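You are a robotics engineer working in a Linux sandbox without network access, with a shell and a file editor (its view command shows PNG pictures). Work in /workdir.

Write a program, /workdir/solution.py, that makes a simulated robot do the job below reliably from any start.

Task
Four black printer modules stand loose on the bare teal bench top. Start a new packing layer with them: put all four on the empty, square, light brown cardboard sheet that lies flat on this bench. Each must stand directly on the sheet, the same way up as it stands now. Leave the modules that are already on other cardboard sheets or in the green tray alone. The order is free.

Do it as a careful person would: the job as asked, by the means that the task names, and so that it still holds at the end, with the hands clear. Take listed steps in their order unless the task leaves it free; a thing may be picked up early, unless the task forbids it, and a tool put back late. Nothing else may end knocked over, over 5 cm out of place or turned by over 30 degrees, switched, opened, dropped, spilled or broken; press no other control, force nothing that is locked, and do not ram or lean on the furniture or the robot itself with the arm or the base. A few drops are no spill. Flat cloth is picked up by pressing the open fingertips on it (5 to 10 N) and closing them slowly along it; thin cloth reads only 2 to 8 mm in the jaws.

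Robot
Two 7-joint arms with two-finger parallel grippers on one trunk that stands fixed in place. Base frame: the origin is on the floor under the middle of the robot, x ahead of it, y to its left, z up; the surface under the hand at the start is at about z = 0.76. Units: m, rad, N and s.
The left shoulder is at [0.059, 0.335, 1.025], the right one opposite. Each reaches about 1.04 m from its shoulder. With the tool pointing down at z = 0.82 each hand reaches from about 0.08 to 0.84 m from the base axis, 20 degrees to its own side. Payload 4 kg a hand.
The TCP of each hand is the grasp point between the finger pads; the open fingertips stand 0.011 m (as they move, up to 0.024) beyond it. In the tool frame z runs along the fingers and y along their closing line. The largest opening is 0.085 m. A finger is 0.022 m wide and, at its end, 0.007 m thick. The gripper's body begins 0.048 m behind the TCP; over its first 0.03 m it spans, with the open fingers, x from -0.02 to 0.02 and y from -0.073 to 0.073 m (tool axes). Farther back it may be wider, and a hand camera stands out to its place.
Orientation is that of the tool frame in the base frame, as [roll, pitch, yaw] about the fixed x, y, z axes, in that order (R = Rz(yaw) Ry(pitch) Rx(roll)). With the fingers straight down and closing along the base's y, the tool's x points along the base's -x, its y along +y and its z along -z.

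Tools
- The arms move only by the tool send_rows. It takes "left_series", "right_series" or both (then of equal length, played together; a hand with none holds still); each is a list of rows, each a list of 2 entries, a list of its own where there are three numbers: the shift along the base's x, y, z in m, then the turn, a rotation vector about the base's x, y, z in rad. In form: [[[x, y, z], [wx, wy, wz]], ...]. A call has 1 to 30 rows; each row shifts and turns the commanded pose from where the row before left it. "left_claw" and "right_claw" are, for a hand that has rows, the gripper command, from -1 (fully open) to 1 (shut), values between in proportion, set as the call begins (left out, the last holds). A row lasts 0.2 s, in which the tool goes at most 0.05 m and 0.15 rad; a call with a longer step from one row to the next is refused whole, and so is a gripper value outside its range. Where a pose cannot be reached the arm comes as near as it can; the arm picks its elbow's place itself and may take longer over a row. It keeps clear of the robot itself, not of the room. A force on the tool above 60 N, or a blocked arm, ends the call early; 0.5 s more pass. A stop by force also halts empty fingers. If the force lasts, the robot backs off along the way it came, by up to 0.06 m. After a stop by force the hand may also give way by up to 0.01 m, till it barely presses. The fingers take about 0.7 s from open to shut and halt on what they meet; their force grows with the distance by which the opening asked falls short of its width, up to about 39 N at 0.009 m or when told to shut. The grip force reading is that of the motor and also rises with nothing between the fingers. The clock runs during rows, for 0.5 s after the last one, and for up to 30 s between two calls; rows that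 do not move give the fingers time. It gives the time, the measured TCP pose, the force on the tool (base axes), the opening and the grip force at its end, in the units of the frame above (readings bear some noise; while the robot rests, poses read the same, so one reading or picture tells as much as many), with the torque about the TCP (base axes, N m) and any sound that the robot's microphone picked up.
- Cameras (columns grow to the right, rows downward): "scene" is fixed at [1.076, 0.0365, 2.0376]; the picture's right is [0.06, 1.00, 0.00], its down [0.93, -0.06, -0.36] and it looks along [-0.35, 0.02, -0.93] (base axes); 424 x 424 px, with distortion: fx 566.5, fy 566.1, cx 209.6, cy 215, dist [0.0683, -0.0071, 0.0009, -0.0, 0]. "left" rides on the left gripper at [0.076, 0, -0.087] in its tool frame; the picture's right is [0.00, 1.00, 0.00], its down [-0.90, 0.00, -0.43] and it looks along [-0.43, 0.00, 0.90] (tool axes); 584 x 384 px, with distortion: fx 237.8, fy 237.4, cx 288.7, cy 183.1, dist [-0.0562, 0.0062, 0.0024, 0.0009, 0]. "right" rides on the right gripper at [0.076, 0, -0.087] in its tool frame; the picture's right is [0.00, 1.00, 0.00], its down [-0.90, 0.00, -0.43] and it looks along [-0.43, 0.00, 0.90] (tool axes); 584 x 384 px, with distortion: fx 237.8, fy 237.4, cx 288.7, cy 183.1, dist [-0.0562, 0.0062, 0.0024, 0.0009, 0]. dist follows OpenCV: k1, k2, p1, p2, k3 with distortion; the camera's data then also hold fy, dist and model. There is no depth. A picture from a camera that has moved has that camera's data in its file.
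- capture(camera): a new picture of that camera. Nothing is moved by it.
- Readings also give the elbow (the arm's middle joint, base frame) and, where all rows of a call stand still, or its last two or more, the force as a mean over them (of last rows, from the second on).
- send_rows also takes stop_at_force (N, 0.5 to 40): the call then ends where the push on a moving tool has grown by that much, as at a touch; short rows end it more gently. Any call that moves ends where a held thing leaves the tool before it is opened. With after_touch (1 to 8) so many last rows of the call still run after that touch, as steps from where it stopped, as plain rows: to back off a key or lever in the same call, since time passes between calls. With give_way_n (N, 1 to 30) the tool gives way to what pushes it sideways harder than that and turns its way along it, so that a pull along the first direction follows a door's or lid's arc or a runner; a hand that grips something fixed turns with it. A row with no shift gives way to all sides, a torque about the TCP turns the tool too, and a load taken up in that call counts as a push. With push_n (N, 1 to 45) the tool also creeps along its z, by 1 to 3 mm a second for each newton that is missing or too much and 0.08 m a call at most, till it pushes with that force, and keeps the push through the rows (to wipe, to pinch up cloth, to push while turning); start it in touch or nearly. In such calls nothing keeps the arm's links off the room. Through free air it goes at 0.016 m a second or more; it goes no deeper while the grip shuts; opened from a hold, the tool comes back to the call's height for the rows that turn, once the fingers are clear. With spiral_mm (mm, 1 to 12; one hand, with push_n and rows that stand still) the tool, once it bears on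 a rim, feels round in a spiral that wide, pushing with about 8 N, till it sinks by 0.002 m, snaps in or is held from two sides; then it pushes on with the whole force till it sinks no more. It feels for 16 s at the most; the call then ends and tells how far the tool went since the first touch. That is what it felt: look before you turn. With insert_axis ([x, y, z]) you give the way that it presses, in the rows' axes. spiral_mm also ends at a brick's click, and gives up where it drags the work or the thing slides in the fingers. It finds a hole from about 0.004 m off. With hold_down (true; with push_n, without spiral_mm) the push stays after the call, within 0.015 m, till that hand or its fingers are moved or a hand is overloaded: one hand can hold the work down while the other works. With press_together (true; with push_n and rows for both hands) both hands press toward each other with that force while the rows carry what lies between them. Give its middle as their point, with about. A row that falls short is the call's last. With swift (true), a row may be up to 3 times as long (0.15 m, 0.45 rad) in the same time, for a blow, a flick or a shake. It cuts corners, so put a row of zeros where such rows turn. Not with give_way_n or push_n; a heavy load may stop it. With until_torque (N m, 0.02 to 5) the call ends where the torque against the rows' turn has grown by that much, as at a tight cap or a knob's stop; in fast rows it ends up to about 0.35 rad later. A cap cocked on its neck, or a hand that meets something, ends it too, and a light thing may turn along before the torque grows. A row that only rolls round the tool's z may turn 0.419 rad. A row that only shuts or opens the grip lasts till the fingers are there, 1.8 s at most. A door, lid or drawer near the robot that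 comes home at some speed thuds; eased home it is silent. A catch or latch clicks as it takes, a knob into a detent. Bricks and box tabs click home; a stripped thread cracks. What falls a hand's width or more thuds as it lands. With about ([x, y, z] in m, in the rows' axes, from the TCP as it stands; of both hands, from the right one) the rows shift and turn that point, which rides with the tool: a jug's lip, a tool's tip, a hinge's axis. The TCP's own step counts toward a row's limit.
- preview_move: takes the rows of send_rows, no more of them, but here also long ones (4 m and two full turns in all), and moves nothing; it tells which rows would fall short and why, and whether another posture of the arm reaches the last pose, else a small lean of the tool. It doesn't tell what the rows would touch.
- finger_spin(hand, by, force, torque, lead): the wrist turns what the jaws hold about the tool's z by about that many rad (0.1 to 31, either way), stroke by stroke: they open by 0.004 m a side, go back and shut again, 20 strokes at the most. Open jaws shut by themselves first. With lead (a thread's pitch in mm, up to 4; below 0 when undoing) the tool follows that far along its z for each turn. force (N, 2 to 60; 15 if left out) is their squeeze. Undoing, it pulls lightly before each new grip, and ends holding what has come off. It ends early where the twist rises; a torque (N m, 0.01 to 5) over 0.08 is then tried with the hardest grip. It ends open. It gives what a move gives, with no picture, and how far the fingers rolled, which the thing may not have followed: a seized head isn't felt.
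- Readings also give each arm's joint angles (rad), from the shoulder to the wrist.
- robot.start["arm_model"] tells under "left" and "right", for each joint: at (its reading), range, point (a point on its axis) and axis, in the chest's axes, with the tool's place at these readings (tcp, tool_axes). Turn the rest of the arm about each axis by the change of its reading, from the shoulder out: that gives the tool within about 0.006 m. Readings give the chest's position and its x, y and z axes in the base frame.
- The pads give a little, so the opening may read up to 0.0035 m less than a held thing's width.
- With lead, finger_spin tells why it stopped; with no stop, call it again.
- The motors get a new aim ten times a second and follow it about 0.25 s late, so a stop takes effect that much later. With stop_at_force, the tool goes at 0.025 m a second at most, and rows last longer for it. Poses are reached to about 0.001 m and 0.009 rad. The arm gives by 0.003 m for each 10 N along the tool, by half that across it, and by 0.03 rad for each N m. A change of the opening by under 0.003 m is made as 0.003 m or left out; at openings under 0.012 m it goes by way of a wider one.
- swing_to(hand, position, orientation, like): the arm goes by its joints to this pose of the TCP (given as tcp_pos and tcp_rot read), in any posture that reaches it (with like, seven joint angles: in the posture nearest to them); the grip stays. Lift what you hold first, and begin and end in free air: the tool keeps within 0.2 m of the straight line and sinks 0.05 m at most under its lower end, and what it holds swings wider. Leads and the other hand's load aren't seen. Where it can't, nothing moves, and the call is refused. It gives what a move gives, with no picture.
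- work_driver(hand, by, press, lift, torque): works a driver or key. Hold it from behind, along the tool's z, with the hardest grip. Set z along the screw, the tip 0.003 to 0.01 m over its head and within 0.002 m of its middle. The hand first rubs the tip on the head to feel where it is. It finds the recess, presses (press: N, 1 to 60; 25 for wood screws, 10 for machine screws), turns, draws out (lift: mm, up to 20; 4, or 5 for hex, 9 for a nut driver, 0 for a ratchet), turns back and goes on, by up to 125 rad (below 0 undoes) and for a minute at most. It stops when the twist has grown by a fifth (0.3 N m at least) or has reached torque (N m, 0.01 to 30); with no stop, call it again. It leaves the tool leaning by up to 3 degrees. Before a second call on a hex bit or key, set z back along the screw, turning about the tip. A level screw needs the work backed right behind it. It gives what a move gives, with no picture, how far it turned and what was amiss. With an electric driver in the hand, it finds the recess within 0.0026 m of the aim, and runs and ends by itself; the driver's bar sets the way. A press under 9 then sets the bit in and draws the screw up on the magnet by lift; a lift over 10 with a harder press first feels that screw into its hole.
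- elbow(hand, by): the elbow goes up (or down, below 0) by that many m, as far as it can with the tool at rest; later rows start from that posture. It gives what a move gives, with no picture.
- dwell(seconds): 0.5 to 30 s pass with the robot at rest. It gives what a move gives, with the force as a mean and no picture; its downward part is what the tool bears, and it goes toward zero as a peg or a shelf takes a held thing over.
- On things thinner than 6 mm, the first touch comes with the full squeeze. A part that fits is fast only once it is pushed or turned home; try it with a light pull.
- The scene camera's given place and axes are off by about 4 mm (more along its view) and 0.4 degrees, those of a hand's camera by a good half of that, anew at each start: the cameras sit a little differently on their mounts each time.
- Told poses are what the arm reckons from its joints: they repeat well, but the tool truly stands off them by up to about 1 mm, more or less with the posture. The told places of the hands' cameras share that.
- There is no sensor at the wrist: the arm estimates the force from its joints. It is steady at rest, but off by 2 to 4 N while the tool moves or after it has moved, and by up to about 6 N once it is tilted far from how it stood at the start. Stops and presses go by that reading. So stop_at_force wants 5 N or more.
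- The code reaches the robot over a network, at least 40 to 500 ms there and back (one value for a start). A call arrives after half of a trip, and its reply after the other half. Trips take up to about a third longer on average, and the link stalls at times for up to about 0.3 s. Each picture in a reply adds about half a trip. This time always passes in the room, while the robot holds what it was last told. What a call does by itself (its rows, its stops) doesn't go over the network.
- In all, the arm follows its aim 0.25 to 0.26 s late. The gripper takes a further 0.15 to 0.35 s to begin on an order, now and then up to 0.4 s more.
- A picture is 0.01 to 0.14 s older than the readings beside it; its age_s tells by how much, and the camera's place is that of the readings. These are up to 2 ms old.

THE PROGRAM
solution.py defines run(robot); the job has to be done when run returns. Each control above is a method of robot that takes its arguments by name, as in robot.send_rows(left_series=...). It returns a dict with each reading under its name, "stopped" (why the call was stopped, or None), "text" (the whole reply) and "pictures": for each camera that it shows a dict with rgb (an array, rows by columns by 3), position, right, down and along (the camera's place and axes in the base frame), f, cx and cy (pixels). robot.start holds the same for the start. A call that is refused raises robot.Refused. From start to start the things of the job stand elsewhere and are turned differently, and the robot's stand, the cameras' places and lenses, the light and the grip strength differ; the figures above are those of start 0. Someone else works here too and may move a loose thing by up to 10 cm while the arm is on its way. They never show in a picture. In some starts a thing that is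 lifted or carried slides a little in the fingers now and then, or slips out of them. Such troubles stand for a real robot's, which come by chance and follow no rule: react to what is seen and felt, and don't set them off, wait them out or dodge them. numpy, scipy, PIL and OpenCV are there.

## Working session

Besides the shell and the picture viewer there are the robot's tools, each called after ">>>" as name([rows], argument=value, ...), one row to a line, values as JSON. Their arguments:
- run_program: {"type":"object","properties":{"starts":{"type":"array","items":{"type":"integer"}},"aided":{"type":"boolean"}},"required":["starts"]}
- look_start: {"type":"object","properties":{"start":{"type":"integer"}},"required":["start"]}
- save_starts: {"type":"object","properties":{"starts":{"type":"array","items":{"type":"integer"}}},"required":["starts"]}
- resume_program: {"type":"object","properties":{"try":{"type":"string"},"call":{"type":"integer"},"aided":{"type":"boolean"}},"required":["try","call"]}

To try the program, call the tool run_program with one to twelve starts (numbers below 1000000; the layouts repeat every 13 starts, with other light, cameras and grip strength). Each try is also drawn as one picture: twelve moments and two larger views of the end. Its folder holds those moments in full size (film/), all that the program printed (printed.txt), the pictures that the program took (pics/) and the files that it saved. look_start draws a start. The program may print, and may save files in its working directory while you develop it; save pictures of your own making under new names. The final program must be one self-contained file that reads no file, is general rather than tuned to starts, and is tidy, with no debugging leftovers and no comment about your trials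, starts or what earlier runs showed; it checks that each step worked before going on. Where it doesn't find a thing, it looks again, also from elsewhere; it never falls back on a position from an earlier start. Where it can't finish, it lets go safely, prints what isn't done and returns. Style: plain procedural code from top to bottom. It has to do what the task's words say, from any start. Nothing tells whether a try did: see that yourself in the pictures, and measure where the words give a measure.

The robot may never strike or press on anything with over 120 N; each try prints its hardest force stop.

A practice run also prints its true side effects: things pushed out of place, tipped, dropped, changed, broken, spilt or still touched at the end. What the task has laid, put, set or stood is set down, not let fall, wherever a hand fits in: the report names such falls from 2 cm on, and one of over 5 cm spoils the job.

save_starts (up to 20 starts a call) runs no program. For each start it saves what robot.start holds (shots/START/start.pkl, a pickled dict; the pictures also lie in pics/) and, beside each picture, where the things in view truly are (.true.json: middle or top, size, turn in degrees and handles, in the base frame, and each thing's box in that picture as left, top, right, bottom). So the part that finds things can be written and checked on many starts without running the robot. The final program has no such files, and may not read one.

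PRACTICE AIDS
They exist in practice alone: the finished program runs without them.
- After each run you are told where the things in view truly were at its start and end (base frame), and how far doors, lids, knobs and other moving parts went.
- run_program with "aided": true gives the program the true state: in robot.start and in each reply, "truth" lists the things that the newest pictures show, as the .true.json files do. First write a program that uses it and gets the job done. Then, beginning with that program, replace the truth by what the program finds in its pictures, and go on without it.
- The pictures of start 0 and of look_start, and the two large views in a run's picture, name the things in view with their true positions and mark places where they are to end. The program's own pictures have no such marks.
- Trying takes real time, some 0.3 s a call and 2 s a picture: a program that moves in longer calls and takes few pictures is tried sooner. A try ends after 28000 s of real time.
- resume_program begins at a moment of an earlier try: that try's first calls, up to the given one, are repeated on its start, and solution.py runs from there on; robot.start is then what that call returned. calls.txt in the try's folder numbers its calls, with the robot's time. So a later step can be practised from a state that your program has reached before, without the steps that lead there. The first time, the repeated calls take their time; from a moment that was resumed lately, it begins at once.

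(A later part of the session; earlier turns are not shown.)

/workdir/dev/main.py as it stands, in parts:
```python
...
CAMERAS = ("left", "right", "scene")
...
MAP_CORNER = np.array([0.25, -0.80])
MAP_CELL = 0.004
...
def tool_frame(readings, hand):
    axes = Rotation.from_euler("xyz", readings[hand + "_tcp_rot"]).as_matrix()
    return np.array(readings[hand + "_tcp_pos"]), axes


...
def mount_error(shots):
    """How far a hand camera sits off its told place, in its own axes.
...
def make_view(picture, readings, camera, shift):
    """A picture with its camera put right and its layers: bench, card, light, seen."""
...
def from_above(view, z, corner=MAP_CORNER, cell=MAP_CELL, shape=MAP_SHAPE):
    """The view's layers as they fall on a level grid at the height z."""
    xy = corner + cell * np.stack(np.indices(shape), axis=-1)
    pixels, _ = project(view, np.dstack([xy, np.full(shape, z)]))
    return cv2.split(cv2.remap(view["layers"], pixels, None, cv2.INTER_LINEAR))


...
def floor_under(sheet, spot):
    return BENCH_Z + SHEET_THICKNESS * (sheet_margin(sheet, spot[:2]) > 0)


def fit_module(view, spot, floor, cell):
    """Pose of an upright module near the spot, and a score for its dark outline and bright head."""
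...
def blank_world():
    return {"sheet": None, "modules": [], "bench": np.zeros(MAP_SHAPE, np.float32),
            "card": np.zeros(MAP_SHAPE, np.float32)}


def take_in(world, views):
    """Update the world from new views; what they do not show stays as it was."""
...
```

```bash
cd /workdir; wc dev/main.py; sed -n 1,420p dev/main.py
```

```text
  727  4108 33017 dev/main.py
"""Stand the four loose printer modules on the empty square cardboard sheet.

Each round surveys the bench, picks the module that is easiest to take, aims at
it with the hand camera, carries it low round whatever stands in the way and
sets it down by touch. The job is done when a survey shows four on the sheet.

A tool pose is (x, y, z, heading, lean): the fingers lean from straight down
toward the heading, the jaws stay level and the hand camera is on the upper side.
A pose on the bench is (x, y, yaw).
"""
import itertools

import cv2
import numpy as np
from scipy import ndimage
from scipy.spatial.transform import Rotation

COUNT = 4
MAX_ROUNDS = 16
GOOD_FIT = 0.5
BENCH_Z = 0.76
BENCH_COLOUR = np.array([68.0, 134.0, 149.0])
SHEET_HALF = np.array([0.155, 0.1425])
SHEET_THICKNESS = 0.003

# A module's x runs along its print head; its y points from the paper cradle to the head.
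MODULE_HALF = np.array([0.036, 0.029])
MODULE_HEIGHT = 0.032
MODULE_PROFILE = [(0.0265, 0.031), (0.0265, 0.003), (0.022, 0.0), (-0.014, 0.0),
                  (-0.0275, 0.013), (-0.0275, 0.029)]
MODULE_SIDE = 0.0335
HEAD_BAR = ((-0.028, 0.028), (0.0205, 0.0265), (0.031,))
CRADLE = ((-0.028, 0.028), (-0.024, 0.012), (0.029,))

SIDES = {"left": 1, "right": -1}
CAMERAS = ("left", "right", "scene")
FULL_OPENING = 0.0853
WRIST_TO_TCP = 0.3095
WRIST_REACH = (0.28, 0.727)
HOVER = 0.06
CLUTTER_HEIGHT = 0.06
LOW_CARRY, HIGH_CARRY = 0.015, 0.046

# Where the left hand looks from, first choice first, and its posture there; the right hand mirrors them.
LOOKOUTS = [(0.58, 0.30, 1.12, -0.15, 0.50), (0.50, 0.26, 1.10, 0.0, 0.0),
            (0.72, 0.17, 1.02, 0.0, 0.60), (0.60, 0.44, 1.05, 0.0, 0.35)]
LOOKOUT_POSTURE = np.array([0.1, 0.2, 0.0, 1.5, 0.0, 0.9, 0.1])

# The top-view map of the bench: rows run along x, columns along y.
MAP_CORNER = np.array([0.25, -0.80])
MAP_CELL = 0.004
MAP_SHAPE = (250, 400)


# ---------------------------------------------------------------- geometry

def box(xs, ys, zs):
    return np.array(list(itertools.product(xs, ys, zs)), float)


def rectangle(half):
    return np.array([[1, 1], [-1, 1], [-1, -1], [1, -1]]) * half


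def turned(points, angle):
    """Points of the plane turned about the origin; the arguments broadcast."""
    x, y = points[..., 0], points[..., 1]
    cos, sin = np.cos(angle), np.sin(angle)
    return np.stack([cos * x - sin * y, sin * x + cos * y], axis=-1)


def to_base(pose, points):
    return np.asarray(pose[:2]) + turned(points, pose[2])


def to_local(pose, points):
    return turned(points - np.asarray(pose[:2]), -pose[2])


def apart(a, b):
    return np.hypot(a[0] - b[0], a[1] - b[1])


def without(modules, module):
    return [other for other in modules if other is not module]


def wrapped(angle, period=2 * np.pi):
    return (angle + period / 2) % period - period / 2


def ramp(values, low, high):
    return np.clip((values - low) / (high - low), 0, 1)


def tool_frame(readings, hand):
    axes = Rotation.from_euler("xyz", readings[hand + "_tcp_rot"]).as_matrix()
    return np.array(readings[hand + "_tcp_pos"]), axes


def tool_turn(pose):
    return Rotation.from_euler("xyz", [np.pi, -pose[4], pose[3]])


def backed_off(pose, distance):
    """The tool pose drawn back along the fingers."""
    return pose - np.append(tool_turn(pose).apply([0, 0, distance]), [0, 0])


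def raised(pose, height):
    return pose + [0, 0, height, 0, 0]


def fingertip_length(opening):
    """How far the fingertips stand beyond the TCP; they advance as they close."""
    return 0.024 - 0.013 * (opening / FULL_OPENING) ** 2.5


# ---------------------------------------------------------------- pictures

def project(picture, points):
    """Pixels of base-frame points, and their depths."""
    offsets = points - picture["position"]
    depth = offsets @ picture["along"]
    x = offsets @ picture["right"] / np.maximum(depth, 0.01)
    y = offsets @ picture["down"] / np.maximum(depth, 0.01)
    k1, k2, p1, p2, k3 = picture.get("dist", np.zeros(5))
    r2 = np.minimum(x * x + y * y, 4.0)
    gain = 1 + r2 * (k1 + r2 * (k2 + r2 * k3))
    u = picture["cx"] + picture["f"] * (x * gain + 2 * p1 * x * y + p2 * (r2 + 2 * x * x))
    v = picture["cy"] + picture.get("fy", picture["f"]) * (y * gain + 2 * p2 * x * y + p1 * (r2 + 2 * y * y))
    return np.stack([u, v], axis=-1).astype(np.float32), depth


def fill_hull(image, pixels, value):
    hull = cv2.convexHull(np.round(np.clip(pixels, -2000, 2000) * 16).astype(np.int32))
    cv2.fillConvexPoly(image, hull, value, shift=4)
    return image


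def tealness(rgb):
    red, green, blue = np.moveaxis(rgb, -1, 0)
    return (np.minimum(green, blue) - red) / (rgb.max(axis=-1) + 1) * (blue > 0.82 * green)


def colour_layers(rgb):
    """Per pixel: how much it looks like bench, like cardboard, and its brightness (bench = 1)."""
    rgb = cv2.GaussianBlur(rgb.astype(np.float32), (0, 0), 0.6)
    plain = rgb[(tealness(rgb) > 0.28) & (rgb[..., 1] > 60)]
    bench_colour = np.median(plain, axis=0) if len(plain) > 2000 else BENCH_COLOUR
    gains = BENCH_COLOUR / bench_colour
    clipped = rgb.max(axis=-1) > 247
    rgb = np.where(clipped[..., None], rgb * gains.mean(), rgb * gains)
    red, green, blue = np.moveaxis(rgb, -1, 0)
    light = rgb.max(axis=-1) / BENCH_COLOUR.max()
    bench = ramp(tealness(rgb), 0.08, 0.26) * ramp(light, 0.35, 0.6)
    brown = (red - blue) / (red + 1) * (red > 0.95 * green) * (green > 0.55 * red)
    card = ramp(brown + 0.12 * clipped, 0.14, 0.26) * ramp(light, 0.45, 0.8)
    return np.float32([bench, card, np.minimum(light, 1.3)])


def unhidden(picture, readings, camera):
    """1 where the robot does not stand in the camera's view, else 0."""
    seen = np.ones(picture["rgb"].shape[:2], np.uint8)
    for hand in SIDES:
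        tcp, axes = tool_frame(readings, hand)
        opening = readings[hand + "_grip_width"]
        pad, tip = opening / 2 - 0.001, fingertip_length(opening) + 0.002
        parts = [box((-0.024, 0.024), (-0.04, 0.04), (-0.085, -0.062))]
        for side in (1, -1):
            parts.append(box((-0.012, 0.012), (side * pad, side * (pad + 0.014)), (tip - 0.05, tip)))
            parts.append(box((-0.016, 0.016), (side * pad, side * 0.076), (-0.085, tip - 0.038)))
        if MODULE_HALF[1] < opening < FULL_OPENING - 0.004:
            parts.append(box((-0.05, 0.05), (-0.04, 0.04), (-0.045, 0.05)))
        if hand != camera:
            parts.append(box((-0.06, 0.10), (-0.05, 0.05), (-0.2, -0.07)))
            joints = [tcp - 0.15 * axes[:, 2], tcp - 0.31 * axes[:, 2], np.array(readings[hand + "_elbow"])]
            pixels, depths = project(picture, np.linspace(joints[:-1], joints[1:], 12).reshape(-1, 3))
            for (u, v), depth in zip(pixels, depths):
                if depth > 0.1:
                    cv2.circle(seen, (int(u), int(v)), int(picture["f"] * 0.06 / depth), 0, -1)
        for corners in parts:
            pixels, depths = project(picture, tcp + corners @ axes.T)
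            if depths.min() > 0.01:
                fill_hull(seen, pixels, 0)
    return seen


def mount_error(shots):
    """How far a hand camera sits off its told place, in its own axes.

    shots are (picture, TCP, tool axes) with the fingers wide open. The shift is
    the one that lays the fingertips' known outline on their outline in the pictures.
    """
    inner, tip = FULL_OPENING / 2 + 0.0003, fingertip_length(FULL_OPENING)
    outline = np.array([[-0.011, inner, tip - 0.03], [-0.011, inner, tip], [0.011, inner, tip],
                        [0.011, inner + 0.007, tip], [0.011, inner + 0.007, tip - 0.008]])
    outward = np.array([[-0.7, -0.7, 0], [0, -1, 0], [0.7, 0, 0.7], [0.7, 0.7, 0]]) * 0.0008
    edge = np.linspace(outline[:-1], outline[1:], 10)[1:-1]
    probes = np.array([[(edge + way * outward) * [1, side, 1] for side in (1, -1)] for way in (1, -1)])
    probes = probes.reshape(2, -1, 3)
    best = np.zeros(3)
    for step, spans in ((0.001, (8, 8, 14)), (0.00025, (4, 4, 6))):
        shifts = best + step * box(*(range(-n, n + 1) for n in spans))
        contrast = 0
        for picture, tcp, axes in shots:
            bench, card, light = colour_layers(picture["rgb"])
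            behind = np.maximum(bench, card) + light
            moves = shifts @ np.array([picture["right"], picture["down"], picture["along"]])
            pixels, _ = project(picture, (tcp + probes @ axes.T)[:, None] - moves[None, :, None])
            outside, inside = (cv2.remap(behind, p, None, cv2.INTER_LINEAR) for p in pixels)
            contrast = contrast + (outside - inside).mean(axis=1)
        best = shifts[np.argmax(contrast)]
    return best


def make_view(picture, readings, camera, shift):
    """A picture with its camera put right and its layers: bench, card, light, seen."""
    axes = np.array([picture["right"], picture["down"], picture["along"]])
    view = dict(picture, position=picture["position"] + shift @ axes)
    seen = unhidden(view, readings, camera).astype(np.float32)
    view["layers"] = cv2.merge([layer * seen for layer in colour_layers(picture["rgb"])] + [seen])
    return view


def from_above(view, z, corner=MAP_CORNER, cell=MAP_CELL, shape=MAP_SHAPE):
    """The view's layers as they fall on a level grid at the height z."""
    xy = corner + cell * np.stack(np.indices(shape), axis=-1)
    pixels, _ = project(view, np.dstack([xy, np.full(shape, z)]))
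    return cv2.split(cv2.remap(view["layers"], pixels, None, cv2.INTER_LINEAR))


def draw_on_map(image, points, value):
    return fill_hull(image, ((points - MAP_CORNER) / MAP_CELL)[:, ::-1], value)


def read_map(image, points):
    cells = np.moveaxis((np.atleast_2d(points) - MAP_CORNER) / MAP_CELL, -1, 0)
    return ndimage.map_coordinates(image, cells, order=1, mode="nearest").reshape(points.shape[:-1])


def mean_filter(mask):
    return np.float32(mask / mask.sum())


def best_match(layers, make_templates, yaws):
    """Score, row, column and yaw at which the templates agree best with the layers."""
    matches = []
    for yaw in yaws:
        scores = sum(cv2.matchTemplate(layer, template, cv2.TM_CCORR)
                     for layer, template in zip(layers, make_templates(yaw)))
        _, score, _, (column, row) = cv2.minMaxLoc(scores)
        matches.append((score, row, column, yaw))
    return max(matches)


# ---------------------------------------------------------------- finding things

def find_sheet(bench, card):
    """Pose of the square of cardboard that has bare bench all round it, or None."""
    radius, border = 62, 20
    layers = [np.pad(card - bench, border)]

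    def masks(yaw):
        blank = np.zeros((2 * radius + 1,) * 2, np.uint8)
        core, whole, wider = (
            fill_hull(blank.copy(), turned(rectangle(SHEET_HALF + grow), yaw)[:, ::-1] / MAP_CELL + radius, 1)
            for grow in (-0.02, -0.002, 0.018))
        return mean_filter(core), mean_filter(whole - core), mean_filter(wider - whole)

    def templates(yaw):
        core, rim, around = masks(yaw)
        return [0.5 * core + rim - around]

    yaw = best_match(layers, templates, np.radians(np.arange(0, 180, 5)))[3]
    yaws = yaw + np.radians(np.add.outer([0, 90], np.arange(-4, 5)).ravel())
    _, row, column, yaw = best_match(layers, templates, yaws)
    window = layers[0][row:row + 2 * radius + 1, column:column + 2 * radius + 1]
    core, rim, around = ((window * mask).sum() for mask in masks(yaw))
    if core < 0.3 or rim < 0.45 or around > -0.4:
        return None
    return np.append(MAP_CORNER + MAP_CELL * (np.array([row, column]) + radius - border), yaw)


def sheet_margin(sheet, points):
    """How far inside the sheet's edge the points lie."""
    return (SHEET_HALF - abs(to_local(sheet, points))).min(axis=-1)


def floor_under(sheet, spot):
    return BENCH_Z + SHEET_THICKNESS * (sheet_margin(sheet, spot[:2]) > 0)


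def fit_module(view, spot, floor, cell):
    """Pose of an upright module near the spot, and a score for its dark outline and bright head."""
    z = floor + MODULE_HEIGHT / 2
    radius, search = round(0.076 / cell), round(0.018 / cell)
    corner = spot[:2] - cell * (radius + search)
    bench, card, light, seen = from_above(view, z, corner, cell, (2 * (radius + search) + 1,) * 2)
    ground = np.maximum.reduce([bench, card, ramp(light, 0.8, 1.05)])
    layers = [ground + 0.5 * (1 - seen), light + 0.5 * (1 - seen)]
    body = np.array([(x, y, up) for x in (-MODULE_SIDE, MODULE_SIDE) for y, up in MODULE_PROFILE])
    camera = view["position"]
    band = cv2.getStructuringElement(cv2.MORPH_ELLIPSE, (2 * round(0.006 / cell) + 1,) * 2)

    def mask(points, yaw):
        stretch = (camera[2] - z) / (camera[2] - floor - points[:, 2:])
        xy = camera[:2] + stretch * (spot[:2] + turned(points[:, :2], yaw) - camera[:2])
        pixels = np.clip((xy - spot[:2]) / cell + radius, 2, 2 * radius - 2)
        return fill_hull(np.zeros((2 * radius + 1,) * 2, np.uint8), pixels[:, ::-1], 1)

    def templates(yaw):
        shape, bar = mask(body, yaw), mask(box(*HEAD_BAR), yaw)
        around = cv2.dilate(shape, band) - shape
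        rim = (shape - cv2.erode(shape, band)) * (1 - cv2.dilate(bar, band))
        return [mean_filter(around) - mean_filter(rim),
                0.5 * (mean_filter(bar) - mean_filter(mask(box(*CRADLE), yaw)))]

    yaw = best_match(layers, templates, np.radians(np.arange(0, 360, 10)))[3]
    _, row, column, yaw = best_match(layers, templates, yaw + np.radians(np.arange(-7, 8)))
    window = np.s_[row:row + 2 * radius + 1, column:column + 2 * radius + 1]
    outline, head = ((layer[window] * template).sum() for layer, template in zip(layers, templates(yaw)))
    in_view = (seen[window] * mean_filter(mask(body, yaw))).sum()
    pose = np.append(corner + cell * (np.array([row, column]) + radius), wrapped(yaw))
    return pose, min(outline, 2 * head) * (in_view > 0.95)


def find_modules(views, sheet, ground):
    """Poses of the upright modules that stand free on the bench or the sheet, surest first."""
    distance = np.hypot(*(np.indices((41, 41)) - 20)) * MAP_CELL
    open_ground = cv2.filter2D(ground, -1, mean_filter(abs(distance - 0.068) < 0.01)) > 0.5
    fits = []
    for view in views:
        bench, _, light, seen = from_above(view, BENCH_Z + 0.6 * MODULE_HEIGHT)
        dark = cv2.filter2D(seen * (1 - ramp(light, 0.5, 0.8)) * (1 - bench), -1, mean_filter(distance < 0.032))
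        peaks = (dark == ndimage.maximum_filter(dark, 13)) & (dark > 0.35) & open_ground
        for spot in MAP_CORNER + MAP_CELL * np.argwhere(peaks):
            pose, score = fit_module(view, spot, floor_under(sheet, spot), 0.002)
            if score > GOOD_FIT:
                fits.append((score - 0.2 * np.linalg.norm(view["position"] - [*spot, BENCH_Z]), pose))
    modules = []
    for _, pose in sorted(fits, key=lambda fit: -fit[0]):
        if all(apart(pose, other) > 0.05 for other in modules):
            modules.append(pose)
    return modules


def blank_world():
    return {"sheet": None, "modules": [], "bench": np.zeros(MAP_SHAPE, np.float32),
            "card": np.zeros(MAP_SHAPE, np.float32)}


def take_in(world, views):
    """Update the world from new views; what they do not show stays as it was."""
    layers = np.array([from_above(view, BENCH_Z + SHEET_THICKNESS / 2) for view in views])
    bench, card, _, seen = layers.max(axis=0)
    world["bench"] = np.maximum(bench, world["bench"] * (1 - card) * (layers[:, 3].sum(axis=0) < 1.5))
    world["card"] = np.maximum(card, world["card"] * (1 - bench) * (layers[:, 3].sum(axis=0) < 1.5))
    sheet = world["sheet"] = find_sheet(world["bench"], world["card"])
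    if sheet is None:
        return
    on_sheet = draw_on_map(np.zeros(MAP_SHAPE, np.float32), to_base(sheet, rectangle(SHEET_HALF + 0.012)), 1)
    ground = np.maximum(world["bench"], on_sheet)
    found = find_modules(views, sheet, ground)
    hidden = [old for old in world["modules"] if all(apart(old, new) > 0.05 for new in found)
              and read_map(np.maximum(bench, card), old[:2]) < 0.5]
    world["modules"] = found + hidden
    clutter = np.uint8(np.maximum(world["bench"], world["card"] * on_sheet) < 0.5)
    for module in world["modules"]:
        draw_on_map(clutter, to_base(module, rectangle(MODULE_HALF + 0.022)), 0)
    clutter = cv2.morphologyEx(clutter, cv2.MORPH_OPEN, np.ones((3, 3), np.uint8))
    inside, outside = (cv2.distanceTransform(m, cv2.DIST_L2, cv2.DIST_MASK_PRECISE) for m in (clutter, 1 - clutter))
    world["room"] = MAP_CELL * (outside - inside)


def stands_on(sheet, module):
    return sheet_margin(sheet, to_base(module, rectangle(MODULE_HALF))).min() > 0.012


# ---------------------------------------------------------------- planning

def distance_to_modules(modules, points):
    distance = np.ones(points.shape[:-1])
    for module in modules:
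        beyond = abs(to_local(module, points)) - MODULE_HALF
        signed = np.linalg.norm(np.maximum(beyond, 0), axis=-1) + np.minimum(beyond.max(axis=-1), 0)
        distance = np.minimum(distance, signed)
    return distance


def crowding(clearance):
    return np.clip(1 - clearance / 0.025, 0, 2) ** 2


def gripper_cost(world, others, pose, opening):
    """Cost for how near the open gripper comes to other things in this pose."""
    tip, pad = fingertip_length(opening), opening / 2
    sections = [(0.011, pad + 0.008, tip), (0.011, pad + 0.013, tip - 0.014), (0.014, pad + 0.02, tip - 0.04),
                (0.02, 0.073, -0.048), (0.02, 0.073, -0.078), (0.04, 0.02, -0.08), (0.06, 0.02, -0.105)]
    points = np.vstack([box((-x, 0, x), (-y, y), (z,)) for x, y, z in sections])
    points = pose[:3] + tool_turn(pose).apply(points)
    height = points[:, 2] - BENCH_Z
    to_modules = np.maximum(distance_to_modules(others, points[:, :2]), height - MODULE_HEIGHT)
    to_clutter = np.maximum(read_map(world["room"], points[:, :2]), height - CLUTTER_HEIGHT)
    return 2 * crowding(to_modules.min()) + 0.5 * crowding(to_clutter.min())


def stretch_cost(shoulder, poses):
    """Cost of a nearly straight or tightly folded arm; infinite out of reach."""
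    x, y, z, heading, lean = np.moveaxis(poses, -1, 0)
    back = WRIST_TO_TCP * np.sin(lean)
    wrist = np.stack([x - back * np.cos(heading), y - back * np.sin(heading), z + WRIST_TO_TCP * np.cos(lean)], -1)
    span = np.linalg.norm(wrist - shoulder, axis=-1)
    cost = 0.5 * ramp(span, 0.68, WRIST_REACH[1]) ** 2 + ramp(-span, -0.42, -WRIST_REACH[0]) ** 2
    return np.where((span > WRIST_REACH[0]) & (span < WRIST_REACH[1]) & (abs(heading) < 1.6), cost, np.inf)


def slots(sheet):
    return to_base(sheet, rectangle(0.44 * SHEET_HALF))
```

```bash
cd /workdir; kill -- -$(cat /tmp/bash_jobs.1000/1a3adb7b6fc9/pid); sed -n 420,730p dev/main.py; cat dev/wrap.py; cat dev/t3.py
```

```text
def set_down_poses(world, others, shoulder, grip):
    """(cost, tool pose) for standing the gripped module in a free slot, square to the sheet."""
    sheet = world["sheet"]
    loose = [module for module in others if not stands_on(sheet, module)]
    squared = grip["pose"][3] + wrapped(sheet[2] - grip["pose"][3], np.pi / 2)
    options = []
    for slot in slots(sheet):
        if any(apart(slot, module) < 0.1 for module in others):
            continue
        in_the_way = -np.mean([apart(slot, module) for module in loose]) if loose else 0
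        for heading in squared + np.array([-0.5, 0, 0.5]) * np.pi:
            xy = slot - turned(grip["module"][:2], heading)
            pose = np.array([*xy, BENCH_Z + SHEET_THICKNESS + grip["height"], heading, grip["pose"][4]])
            cost = stretch_cost(shoulder, pose) + 0.2 * (abs(heading - grip["pose"][3]) + abs(heading))
            if np.isfinite(cost):
                options.append((cost + 3 * in_the_way, pose))
    return sorted(options, key=lambda option: option[0])


def grips_for(world, module, others, shoulder):
    """(cost, grip) for the ways in which one arm can take the module.

    Far modules need a lean, and at the very end of the reach also a hold near
    the module's near side, or jaws a little askew, which turn it as they close.
    """
    options = []
    floor = floor_under(world["sheet"], module)
    for quarter in range(4):
        width = 2 * MODULE_HALF[1 - quarter % 2] - 0.001
        skews = (0, -5, 5) if quarter % 2 else (0, -5, 5, -10, 10, -15, 15)
        for skew, lean, near in itertools.product(np.radians(skews), np.radians(range(0, 51, 5)), (0, 0.007, 0.014)):
            square = module[2] + quarter * np.pi / 2
            heading = wrapped(square + skew)
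            xy = module[:2] - turned(np.array([near, 0]), square)
            height = 0.006 + fingertip_length(width) * np.cos(lean) + 0.011 * np.sin(lean)
            pose = np.array([*xy, floor + height, heading, lean])
            cost = stretch_cost(shoulder, pose)
            if not np.isfinite(cost):
                continue
            opening = min(FULL_OPENING, width + 0.018 + 0.05 * abs(skew))
            cost += 2 * (lean - 0.3) ** 2 + 4 * abs(skew) + 20 * near + 0.2 * abs(heading)
            cost += gripper_cost(world, others, pose, opening)
            held = np.append(turned(module[:2] - xy, -heading), module[2] - heading)
            options.append((cost, {"pose": pose, "height": height, "width": width, "opening": opening, "module": held}))
    return sorted(options, key=lambda option: option[0])


def plan_route(world, others, shoulder, grip, start, end):
    """Cost, tool waypoints and carrying height from start to end.

    The route has one bend and turns on one of its legs. It stays low unless it cannot get round something.
    """
    corners = rectangle(MODULE_HALF)
    outline = to_base(grip["module"], np.linspace(corners, np.roll(corners, 1, axis=0), 5)[1:].reshape(-1, 2))
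    fingers = box((-0.04, -0.015, 0.01), (-grip["width"] / 2 - 0.014, grip["width"] / 2 + 0.014), (0,))
    outline = np.vstack([outline, fingers[:, :2]])
    middle, span = (start + end) / 2, abs(end - start)[:2] / 2 + 0.12
    bends = middle + np.pad(box(*(np.linspace(-s, s, 11) for s in span), (0,)), ((0, 0), (0, 2)))
    bends = np.vstack([bends, bends])
    bends[:, 3] = np.repeat([start[3], end[3]], len(bends) // 2)
    paths = np.concatenate([np.linspace(start, bends, 16), np.linspace(bends, end, 16)]).swapaxes(0, 1)
    points = paths[..., None, :2] + turned(outline, paths[..., 3:4])
    clearance = np.minimum(distance_to_modules(others, points), read_map(world["room"], points)).min(axis=-1)
    steps = np.linalg.norm(np.diff(paths[..., :2], axis=1, prepend=paths[:, :1, :2]), axis=-1)
    needed = np.minimum(0.01, clearance[:, :1] - 0.002 + 0.1 * steps.cumsum(axis=1))
    blocked = (clearance < needed).any(axis=1)
    costs = (steps * (1 + 8 * crowding(clearance - 0.01))).sum(axis=1) + 3 * blocked
    costs += np.where(np.isfinite(stretch_cost(shoulder, paths)).all(axis=1), 0, 10)
    best = np.argmin(costs)
    return costs[best], [start, bends[best], end], HIGH_CARRY if blocked[best] else LOW_CARRY


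def plan_delivery(world, others, shoulder, grip, start):
    """The cheapest (cost, waypoints, carrying height) into a free slot, or None."""
    plans = []
    for cost, end in set_down_poses(world, others, shoulder, grip)[:5]:
        route_cost, waypoints, carry = plan_route(world, others, shoulder, grip, start, end)
        plans.append((cost + route_cost + gripper_cost(world, others, end, grip["opening"]), waypoints, carry))
    return min(plans, key=lambda plan: plan[0], default=None)


def best_grip(world, module, others, shoulder, like=None):
    """The cheapest (cost, grip) with which the arm reaches a free slot too, or None."""
    options = []
    for cost, grip in grips_for(world, module, others, shoulder):
        if like is not None and abs(grip["pose"][3] - like["pose"][3]) > 0.6:
            continue
        places = set_down_poses(world, others, shoulder, grip)
        if places:
            options.append((cost + places[0][0], cost, grip))
        if len(options) == 15:
            break
    return min(options, key=lambda option: option[0])[1:] if options else None


def choose_pick(rig, world, failures):
    """The hand, module and grip to go on with, or None. Picks that failed before come last."""
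    picks = []
    for module, hand in itertools.product(world["modules"], SIDES):
        if min(apart(module, slot) for slot in slots(world["sheet"])) < 0.03 and stands_on(world["sheet"], module):
            continue
        others, shoulder = without(world["modules"], module), rig["shoulder"][hand]
        choice = best_grip(world, module, others, shoulder)
        if choice is None:
            continue
        cost, grip = choice
        cost += plan_delivery(world, others, shoulder, grip, grip["pose"])[0]
        cost += sum(2 + (hand == tried) for tried, place in failures if apart(module, place) < 0.03)
        picks.append((cost - SIDES[hand] * module[1], hand, module, grip))
    return min(picks, key=lambda pick: pick[0])[1:] if picks else None


# ---------------------------------------------------------------- moving and looking

def move(rig, hand, waypoints, step=0.04, **options):
    """Take the tool through the waypoints; True if it got to the last one."""
    poses = [rig["pose"][hand]]
    for waypoint in waypoints:
        change = waypoint - poses[-1]
        count = max(np.linalg.norm(change[:3]) / step, np.linalg.norm(change[3:]) / (3 * step), 1)
        poses.extend(np.linspace(poses[-1], waypoint, int(np.ceil(count)) + 1)[1:])
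    poses = np.array(poses)
    for first in range(0, len(poses) - 1, 30):
        part = poses[first:first + 31]
        rows = [[(b - a)[:3].tolist(), (tool_turn(b) * tool_turn(a).inv()).as_rotvec().tolist()]
                for a, b in zip(part, part[1:])]
        readings = rig["readings"] = rig["robot"].send_rows(**{hand + "_series": rows}, **options)
        rig["pose"][hand] = part[-1]
        reached = measured_pose(readings, hand)
        if readings["stopped"] or np.linalg.norm((reached - part[-1]) * [1, 1, 1, 0.1, 0.1]) > 0.005:
            rig["pose"][hand] = reached
            return False
    return True


def measured_pose(readings, hand):
    _, pitch, yaw = readings[hand + "_tcp_rot"]
    return np.array([*readings[hand + "_tcp_pos"], yaw, -pitch])


def set_jaws(rig, hand, opening):
    move(rig, hand, [rig["pose"][hand]], **{hand + "_claw": 1 - 2 * opening / FULL_OPENING})


def holding(rig, hand, grip):
    return -0.006 < rig["readings"][hand + "_grip_width"] - grip["width"] < 0.008


def look(rig, camera):
    picture = rig["robot"].capture(camera=camera)["pictures"][camera]
    readings = rig["readings"]
    if camera in SIDES and len(rig["shots"][camera]) < 5 and readings[camera + "_grip_width"] > FULL_OPENING - 0.001:
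        rig["shots"][camera].append((picture, *tool_frame(readings, camera)))
        rig["shift"][camera] = mount_error(rig["shots"][camera])
    return make_view(picture, readings, camera, rig["shift"].get(camera, np.zeros(3)))


def go_to_lookout(rig, hand, lookout):
    side = SIDES[hand]
    pose = np.array(lookout) * [1, side, 1, side, 1]
    if np.allclose(rig["pose"][hand], pose):
        return
    try:
        rig["readings"] = rig["robot"].swing_to(
            hand=hand, position=pose[:3].tolist(), orientation=tool_turn(pose).as_euler("xyz").tolist(),
            like=LOOKOUT_POSTURE.tolist())
        rig["pose"][hand] = pose
    except rig["robot"].Refused:
        move(rig, hand, [pose])


def survey(rig):
    """Look the bench over, from further places too as long as something is missing."""
    world = blank_world()
    for lookout in LOOKOUTS:
        for hand in SIDES:
            go_to_lookout(rig, hand, lookout)
        take_in(world, [look(rig, camera) for camera in CAMERAS])
        if world["sheet"] is not None and len(world["modules"]) >= COUNT:
            break
    for hand in SIDES:
        go_to_lookout(rig, hand, LOOKOUTS[0])
    return world


# ---------------------------------------------------------------- the steps of one round

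def aim(rig, world, hand, module, grip):
    """Hover before the module and correct by the hand camera. Gives the grip, or None if it is not there."""
    others = without(world["modules"], module)
    world["modules"] = others
    hover = backed_off(grip["pose"], HOVER)
    if not move(rig, hand, [raised(hover, 0.09), hover]):
        return None
    for _ in range(4):
        module, score = fit_module(look(rig, hand), module, floor_under(world["sheet"], module), 0.001)
        choice = best_grip(world, module, others, rig["shoulder"][hand], like=grip)
        if score < GOOD_FIT or choice is None:
            return None
        change = choice[1]["pose"] - grip["pose"]
        grip = choice[1]
        if not move(rig, hand, [backed_off(grip["pose"], HOVER)], 0.02):
            return None
        if np.linalg.norm(change[:2]) < 0.008 and abs(change[3]) < 0.1:
            return grip
    return None


def grasp(rig, hand, grip):
    """Go down round the module and close on it; True if the jaws read its width."""
    if grip["opening"] < FULL_OPENING:
        set_jaws(rig, hand, grip["opening"])
    if not move(rig, hand, [grip["pose"]], 0.005, stop_at_force=10):
        return False
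    set_jaws(rig, hand, 0)
    return holding(rig, hand, grip)


def carry(rig, world, hand, grip):
    """Lift the module and bring it over a free slot; True if it is held there.

    The bench is looked at again before each leg and at its end, as things may have been moved.
    """
    here, shoulder = grip["pose"], rig["shoulder"][hand]
    if not move(rig, hand, [raised(here, LOW_CARRY)], 0.008) or not holding(rig, hand, grip):
        return False
    for _ in range(5):
        take_in(world, [look(rig, camera) for camera in CAMERAS])
        if world["sheet"] is None:
            return False
        places = set_down_poses(world, world["modules"], shoulder, grip)
        if any(apart(here, pose) < 0.012 and abs(here[3] - pose[3]) < 0.1 for _, pose in places):
            return True
        plan = plan_delivery(world, world["modules"], shoulder, grip, here)
        if plan is None:
            return False
        _, waypoints, gap = plan
        level = [np.array([*pose[:2], BENCH_Z + grip["height"] + gap, *pose[3:]]) for pose in waypoints]
        here = waypoints[-1]
        if not move(rig, hand, level, 0.02) or not holding(rig, hand, grip):
            return False
    return False


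def set_down(rig, hand, grip):
    """Lower what the jaws hold until it bears on the surface."""
    pose = rig["pose"][hand].copy()
    pose[2] = BENCH_Z + grip["height"] - 0.004
    for force in (6, 10):
        move(rig, hand, [pose], 0.002, stop_at_force=force)
        if rig["pose"][hand][2] < BENCH_Z + SHEET_THICKNESS + grip["height"] + 0.003:
            break


def let_go(rig, hand, grip):
    """Open, draw back along the fingers and rise clear."""
    set_jaws(rig, hand, grip["opening"])
    back = backed_off(rig["pose"][hand], HOVER)
    move(rig, hand, [back], 0.015)
    move(rig, hand, [raised(back, 0.13)], **{hand + "_claw": -1})


def transfer(rig, world, hand, module, grip):
    """Move one module onto the sheet. Gives None, or what went wrong; it ends with the hand empty and clear."""
    aimed = aim(rig, world, hand, module, grip)
    if aimed is None:
        move(rig, hand, [raised(rig["pose"][hand], 0.13)])
        return "the module was not found where it had stood"
    trouble = None
    if not grasp(rig, hand, aimed):
        trouble = "the grip failed"
    else:
        if not carry(rig, world, hand, aimed):
            trouble = "the module did not get to its slot"
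        if holding(rig, hand, aimed):
            set_down(rig, hand, aimed)
    let_go(rig, hand, aimed)
    return trouble


def run(robot):
    start = robot.start
    chest, chest_axes = np.array(start["chest position"]), np.array(start["chest axes"])
    rig = {"robot": robot, "readings": start, "shift": {},
           "pose": {hand: measured_pose(start, hand) for hand in SIDES},
           "shots": {hand: [(start["pictures"][hand], *tool_frame(start, hand))] for hand in SIDES},
           "shoulder": {hand: chest + start["arm_model"][hand]["point"][1] @ chest_axes for hand in SIDES}}
    failures = []
    for rounds_left in range(MAX_ROUNDS, -1, -1):
        world = survey(rig)
        if world["sheet"] is None:
            print("Not done: the square cardboard sheet was not found.")
            return
        placed = sum(stands_on(world["sheet"], module) for module in world["modules"])
        if placed >= COUNT:
            print("Done: all four modules stand on the sheet.")
            return
        pick = choose_pick(rig, world, failures) if rounds_left else None
        if pick is None:
            print(f"Not done: only {placed} of the {COUNT} modules stand on the sheet.")
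            return
        hand, module, grip = pick
        trouble = transfer(rig, world, hand, module, grip)
        if trouble:
            print(f"Looking again: {trouble}.")
            failures.append((hand, module))


# ---- development wrapper
import pickle as _pk, time as _tm
_run=run; _LOG=[]; _T={'truth':None}
def _f(a,n=3): return np.round(np.asarray(a,float),n).tolist()
def _tp():
    out=[]
    for t in _T['truth'] or []:
        if 'printer module' in t['name'] and t['centre'][1]<0.56:
            p=np.array([*t['centre'][:2],np.radians(t['yaw'])])
            if t['size'][1]>.07: p[:2]=to_base(p,np.array([0,-0.010]))
            out.append((p,t['centre'][2],t.get('tilt')))
    return out
def _err(m):
    T=_tp()
    if not T: return ''
    p,z,tl=min(T,key=lambda q:apart(q[0],m))
    return f"err {_f(to_local(p,m[:2])*1000,1)} {np.degrees(wrapped(m[2]-p[2])):.0f}deg z{z} t{tl}"
class _R:
    def __init__(s,r): s.r=r; s.start=r.start; s.Refused=r.Refused; s.n=0
    def __getattr__(s,k):
        def call(**kw):
            s.n+=1
            try: o=getattr(s.r,k)(**kw)
            except s.r.Refused as e: print('  REFUSED',k,e); raise
            if k=='capture': _T['truth']=o.get('truth')
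            elif k!='preview_move':
                h=kw.get('hand') or ('left' if 'left_series' in kw else 'right')
                extra=[l for l in o['text'].split('\n') if not l.startswith(('left_','right_','time','chest','left joints','right joints'))]
                print(f"  #{s.n} {o['time']} {k[:5]} {h[0]} n{len(kw.get(h+'_series',[]))} {_f(measured_pose(o,h))} F{o[h+'_force']} w{o[h+'_grip_width']} q{_f(o[h+'_joint angles'],2)}",*extra)
            return o
        return call
_look=look
def look(rig,camera):
    v=_look(rig,camera)
    _LOG.append({'camera':camera,'picture':{k:x for k,x in v.items() if k!='layers'},'shift':rig['shift'].get(camera),'readings':{k:x for k,x in rig['readings'].items() if k not in('pictures','truth','text')},'truth':_T['truth'],'n':rig['robot'].n})
    if camera in SIDES and rig['pose'][camera][2]<0.9 and rig['readings'][camera+'_grip_width']<0.08: print('  HELD',[(_f(p),z,t) for p,z,t in _tp() if apart(p,rig['pose'][camera])<.05])
    return v
_ti=take_in
def take_in(world,views):
    t=_tm.process_time(); _ti(world,views)
    print('WORLD',None if world['sheet'] is None else _f(world['sheet']),[_f(m) for m in world['modules']],f'{_tm.process_time()-t:.1f}s')
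_fm=fit_module
def fit_module(view,spot,floor,cell):
    p,s=_fm(view,spot,floor,cell)
    if cell<0.0015: print('  FIT',_f(p),f'{s:.2f}',_err(p))
    return p,s
_cp=choose_pick
def choose_pick(*a):
    t=_tm.process_time(); p=_cp(*a)
    if p: print('PICK',p[0],_f(p[1]),{k:_f(v) for k,v in p[2].items()},f'{_tm.process_time()-t:.1f}s')
    return p
_pd=plan_delivery
def plan_delivery(*a):
    p=_pd(*a)
    import sys
    if p and sys._getframe(1).f_code.co_name=='carry': print('  ROUTE',f'{p[0]:.2f}',[_f(w) for w in p[1]],p[2])
    return p
def run(robot):
    try: _run(_R(robot))
    finally: _pk.dump(_LOG,open('log.pkl','wb'))
import sys,json,pickle,time; sys.path.insert(0,'dev')
from main import *
def tpose(t):
    p=np.array([*t['centre'][:2],np.radians(t['yaw'])])
    if t['size'][1]>.07 and 'module' in t['name']: p[:2]=to_base(p,np.array([0,-0.010]))
    return p
for s in range(13):
  d=pickle.load(open(f'shots/{s}/start.pkl','rb')); t0=time.time()
  th=json.load(open(f'shots/{s}/pics/000_scene.true.json'))['things']
  M=[tpose(t) for t in th if 'printer' in t['name'] and t['centre'][1]<.55]
  views=[make_view(d['pictures'][c],d,c,mount_error([(d['pictures'][c],*tool_frame(d,c))]) if c!='scene' else np.zeros(3)) for c in CAMERAS]
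  w=blank_world(); take_in(w,views)
  out=f"{s} n={len(w['modules'])} {[round(min(apart(m,t) for t in M)*1000) for m in w['modules']]} "
  w['modules']=M; rig={'shoulder':{h:np.array([.059,.335*k,1.025]) for h,k in SIDES.items()}}
  for i in range(4):
    p=choose_pick(rig,w,[])
    if p is None: out+=' NONE'; break
    h,m,g=p; o=without(w['modules'],m); c,wp,gap=plan_delivery(w,o,rig['shoulder'][h],g,g['pose'])
    e=wp[-1]; w['modules']=o+[np.array([*to_base([e[0],e[1],e[3]],g['module'][:2]),e[3]+g['module'][2]])]
    out+=f"| {h[0]} w{g['width']*1000:.0f} hd{np.degrees(g['pose'][3]):.0f} ln{np.degrees(g['pose'][4]):.0f} sk{np.degrees(wrapped(g['module'][2],np.pi/2)):.0f} nr{g['module'][0]*1000:.0f} gc{gripper_cost(w,o,g['pose'],g['opening']):.1f} {'HIGH' if gap>.02 else ''}"
  print(out,f'{time.time()-t0:.0f}s')
```

```bash
cd /workdir; sed -i 's/for s in range(13):/for s in map(int,sys.argv[1:]):/; s/print(out,f.{time.time()-t0:.0f}s.)/print(out,f"{time.time()-t0:.0f}s",flush=True)/' dev/t3.py; timeout 200 python3 -m cProfile -s cumtime dev/t3.py 0 2>&1 | head -45 | cut -c1-170
```

```text
0 n=4 [1, 4, 3, 16] | r w71 hd14 ln15 sk0 nr0 gc0.0 | l w57 hd13 ln25 sk0 nr0 gc0.0 | r w57 hd25 ln40 sk0 nr0 gc0.0 | r w57 hd49 ln40 sk0 nr0 gc0.0  7s
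         2455731 function calls (2439627 primitive calls) in 7.462 seconds

   Ordered by: cumulative time

   ncalls  tottime  percall  cumtime  percall filename:lineno(function)
    395/1    0.003    0.000    7.462    7.462 {built-in method builtins.exec}
        1    0.001    0.001    7.462    7.462 t3.py:1(<module>)
        4    0.001    0.000    3.995    0.999 main.py:517(choose_pick)
       22    0.001    0.000    3.467    0.158 main.py:494(plan_delivery)
       96    0.090    0.001    3.417    0.036 main.py:469(plan_route)
     2016    0.345    0.000    2.834    0.001 main.py:382(distance_to_modules)
    43484    2.275    0.000    2.275    0.000 {method 'reduce' of 'numpy.ufunc' objects}
        1    0.000    0.000    2.091    2.091 main.py:353(take_in)
       76    0.004    0.000    2.019    0.027 main.py:246(best_match)
        1    0.001    0.001    2.002    2.002 main.py:328(find_modules)
       37    0.002    0.000    1.970    0.053 main.py:294(fit_module)
     1959    0.006    0.000    1.631    0.001 {built-in method builtins.sum}
     5769    0.002    0.000    1.625    0.000 main.py:250(<genexpr>)
     3828    1.624    0.000    1.624    0.000 {matchTemplate}
     6084    0.003    0.000    1.609    0.000 {method 'max' of 'numpy.ndarray' objects}
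     6084    0.002    0.000    1.607    0.000 _methods.py:41(_amax)
       20    0.002    0.000    1.105    0.055 main.py:503(best_grip)
       20    0.081    0.004    0.949    0.047 main.py:441(grips_for)
       57    0.002    0.000    0.924    0.016 __init__.py:1(<module>)
    22024    0.124    0.000    0.744    0.000 _linalg.py:2623(norm)
    15870    0.166    0.000    0.558    0.000 main.py:408(stretch_cost)
    31975    0.309    0.000    0.474    0.000 main.py:65(turned)
     2016    0.087    0.000    0.463    0.000 main.py:237(read_map)
     6993    0.213    0.000    0.399    0.000 main.py:76(to_local)
     1924    0.018    0.000    0.379    0.000 main.py:312(templates)
     2016    0.008    0.000    0.352    0.000 _interpolation.py:374(map_coordinates)
    490/3    0.002    0.000    0.344    0.115 <frozen importlib._bootstrap>:1349(_find_and_load)
    489/3    0.001    0.000    0.344    0.115 <frozen importlib._bootstrap>:1304(_find_and_load_unlocked)
    469/3    0.001    0.000    0.344    0.115 <frozen importlib._bootstrap>:911(_load_unlocked)
    381/3    0.001    0.000    0.344    0.115 <frozen importlib._bootstrap_external>:1017(exec_module)
   1160/7    0.003    0.000    0.343    0.049 <frozen importlib._bootstrap>:480(_call_with_frames_removed)
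        2    0.034    0.017    0.340    0.170 main.py:189(mount_error)
        2    0.000    0.000    0.333    0.167 main.py:1(<module>)
     1920    0.034    0.000    0.329    0.000 main.py:395(gripper_cost)
     2016    0.319    0.000    0.319    0.000 {built-in method scipy.ndimage._nd_image.geometric_transform}
   365/40    0.001    0.000    0.291    0.007 <frozen importlib._bootstrap>:1398(_handle_fromlist)
        7    0.050    0.007    0.281    0.040 main.py:146(colour_layers)
   465/37    0.000    0.000    0.265    0.007 {built-in method builtins.__import__}
    26/23    0.000    0.000    0.232    0.010 __init__.py:71(import_module)
```

```bash
cd /workdir; for s in 1 2 3 4 5 6 7 8 9 10 11 12; do timeout -s INT 30 python3 dev/t3.py $s 2>&1 | tail -6 | cut -c1-220; done
```

```text
    pixels, _ = project(view, np.dstack([xy, np.full(shape, z)]))
                ~~~~~~~^^^^^^^^^^^^^^^^^^^^^^^^^^^^^^^^^^^^^^^^^^
  File "/workdir/dev/main.py", line 131, in project
    v = picture["cy"] + picture.get("fy", picture["f"]) * (y * gain + 2 * p2 * x * y + p1 * (r2 + 2 * y * y))
                        ~~~~~~~~~~~^^^^^^^^^^^^^^^^^^^^
KeyboardInterrupt
    scores = sum(cv2.matchTemplate(layer, template, cv2.TM_CCORR)
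                 for layer, template in zip(layers, make_templates(yaw)))
  File "/workdir/dev/main.py", line 250, in <genexpr>
    scores = sum(cv2.matchTemplate(layer, template, cv2.TM_CCORR)
                 ~~~~~~~~~~~~~~~~~^^^^^^^^^^^^^^^^^^^^^^^^^^^^^^^
KeyboardInterrupt
    scores = sum(cv2.matchTemplate(layer, template, cv2.TM_CCORR)
                 for layer, template in zip(layers, make_templates(yaw)))
  File "/workdir/dev/main.py", line 250, in <genexpr>
    scores = sum(cv2.matchTemplate(layer, template, cv2.TM_CCORR)
                 ~~~~~~~~~~~~~~~~~^^^^^^^^^^^^^^^^^^^^^^^^^^^^^^^
KeyboardInterrupt
4 n=3 [6, 1, 10] | l w57 hd-11 ln25 sk0 nr0 gc0.0 | r w57 hd-23 ln30 sk0 nr0 gc0.0 | l w57 hd-29 ln30 sk0 nr0 gc0.0 | r w57 hd-37 ln5 sk-0 nr0 gc1.0  18s
    scores = sum(cv2.matchTemplate(layer, template, cv2.TM_CCORR)
                 for layer, template in zip(layers, make_templates(yaw)))
  File "/workdir/dev/main.py", line 250, in <genexpr>
    scores = sum(cv2.matchTemplate(layer, template, cv2.TM_CCORR)
                 ~~~~~~~~~~~~~~~~~^^^^^^^^^^^^^^^^^^^^^^^^^^^^^^^
KeyboardInterrupt
    scores = sum(cv2.matchTemplate(layer, template, cv2.TM_CCORR)
                 for layer, template in zip(layers, make_templates(yaw)))
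  File "/workdir/dev/main.py", line 250, in <genexpr>
    scores = sum(cv2.matchTemplate(layer, template, cv2.TM_CCORR)
                 ~~~~~~~~~~~~~~~~~^^^^^^^^^^^^^^^^^^^^^^^^^^^^^^^
KeyboardInterrupt
    scores = sum(cv2.matchTemplate(layer, template, cv2.TM_CCORR)
                 for layer, template in zip(layers, make_templates(yaw)))
  File "/workdir/dev/main.py", line 250, in <genexpr>
    scores = sum(cv2.matchTemplate(layer, template, cv2.TM_CCORR)
                 ~~~~~~~~~~~~~~~~~^^^^^^^^^^^^^^^^^^^^^^^^^^^^^^^
KeyboardInterrupt
    scores = sum(cv2.matchTemplate(layer, template, cv2.TM_CCORR)
                 for layer, template in zip(layers, make_templates(yaw)))
  File "/workdir/dev/main.py", line 250, in <genexpr>
    scores = sum(cv2.matchTemplate(layer, template, cv2.TM_CCORR)
                 ~~~~~~~~~~~~~~~~~^^^^^^^^^^^^^^^^^^^^^^^^^^^^^^^
KeyboardInterrupt
    scores = sum(cv2.matchTemplate(layer, template, cv2.TM_CCORR)
                 for layer, template in zip(layers, make_templates(yaw)))
  File "/workdir/dev/main.py", line 250, in <genexpr>
    scores = sum(cv2.matchTemplate(layer, template, cv2.TM_CCORR)
                 ~~~~~~~~~~~~~~~~~^^^^^^^^^^^^^^^^^^^^^^^^^^^^^^^
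KeyboardInterrupt
    scores = sum(cv2.matchTemplate(layer, template, cv2.TM_CCORR)
                 for layer, template in zip(layers, make_templates(yaw)))
  File "/workdir/dev/main.py", line 250, in <genexpr>
    scores = sum(cv2.matchTemplate(layer, template, cv2.TM_CCORR)
                 ~~~~~~~~~~~~~~~~~^^^^^^^^^^^^^^^^^^^^^^^^^^^^^^^
KeyboardInterrupt
    scores = sum(cv2.matchTemplate(layer, template, cv2.TM_CCORR)
                 for layer, template in zip(layers, make_templates(yaw)))
  File "/workdir/dev/main.py", line 250, in <genexpr>
    scores = sum(cv2.matchTemplate(layer, template, cv2.TM_CCORR)
                 ~~~~~~~~~~~~~~~~~^^^^^^^^^^^^^^^^^^^^^^^^^^^^^^^
KeyboardInterrupt
    scores = sum(cv2.matchTemplate(layer, template, cv2.TM_CCORR)
                 for layer, template in zip(layers, make_templates(yaw)))
  File "/workdir/dev/main.py", line 250, in <genexpr>
    scores = sum(cv2.matchTemplate(layer, template, cv2.TM_CCORR)
                 ~~~~~~~~~~~~~~~~~^^^^^^^^^^^^^^^^^^^^^^^^^^^^^^^
KeyboardInterrupt
```

```bash
cd /workdir; python3 - <<'E'
s=open('dev/main.py').read()
old=s[s.index("        peaks = (dark == ndimage"):s.index("            pose, score = fit_module(view, spot, floor_under(sheet, spot), 0.002)")]
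new='''        for spot in peaks(dark * open_ground, 0.35):
'''
s=s.replace(old,new)
s=s.replace('''def best_match(layers''','''def peaks(image, lowest):
    """Places of the map's highest local maxima."""
    image = cv2.GaussianBlur(image, (0, 0), 1.5)
    cells = np.argwhere((image == ndimage.maximum_filter(image, 13)) & (image > lowest))
    cells = sorted(cells, key=lambda cell: -image[tuple(cell)])[:20]
    return [MAP_CORNER + MAP_CELL * cell for cell in cells]


def best_match(layers''')
open('dev/main.py','w').write(s)
E
cat > dev/t4.py <<'E'
import sys,json,pickle,time; sys.path.insert(0,'dev')
import main
from main import *
s=int(sys.argv[1])
d=pickle.load(open(f'shots/{s}/start.pkl','rb'))
views=[make_view(d['pictures'][c],d,c,np.zeros(3)) for c in CAMERAS]
ims=[]
def pk(image,lowest):
    ims.append(image.copy()); return []
main.peaks=pk
w=blank_world(); take_in(w,views)
top=np.hstack([np.uint8(255*i) for i in ims])
bot=np.hstack([np.uint8(190*from_above(v,0.78)[2]) for v in views])
cv2.imwrite('dev/o.png',np.vstack([top,bot]))
E
python3 dev/t4.py 1
```

```text
(no output)
```

View /workdir/dev/o.png

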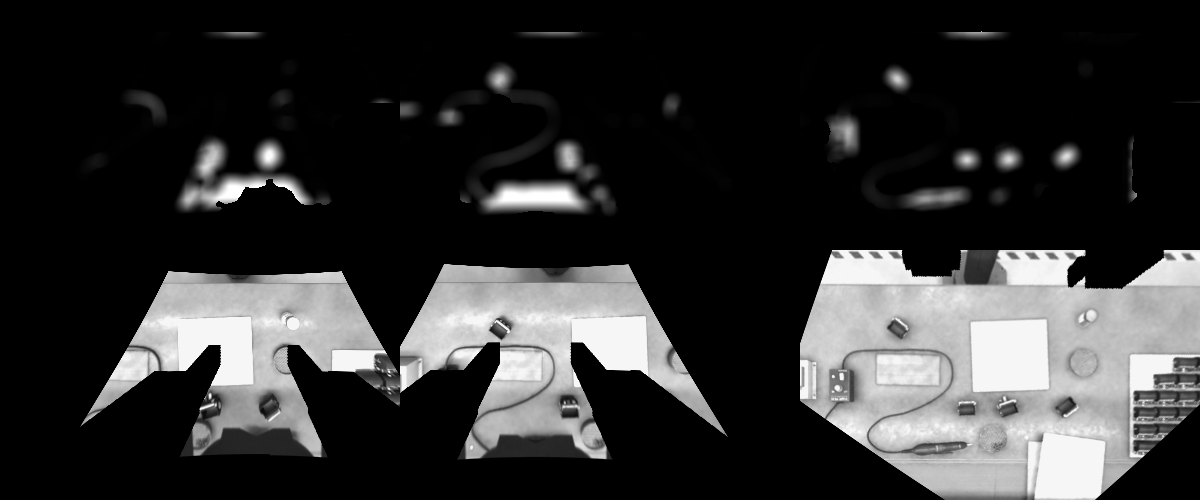

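```bash
cd /workdir; cat > dev/t5.py <<'E'
import sys,json,pickle,time; sys.path.insert(0,'dev')
from main import *
rows=[]
for s in (0,1,5):
  d=pickle.load(open(f'shots/{s}/start.pkl','rb')); r=[]
  for c in ('left','right'):
    v=make_view(d['pictures'][c],d,c,mount_error([(d['pictures'][c],*tool_frame(d,c))]))
    im=np.uint8(255*(v['rgb']/255)**0.6)[...,::-1].copy()
    cs,_=cv2.findContours(np.uint8(v['layers'][...,3]<.5),cv2.RETR_LIST,cv2.CHAIN_APPROX_NONE)
    cv2.drawContours(im,cs,-1,(0,0,255),1); r.append(im)
  rows.append(np.hstack(r))
cv2.imwrite('dev/o.png',np.vstack(rows))
E
python3 dev/t5.py
```

```text
(no output)
```

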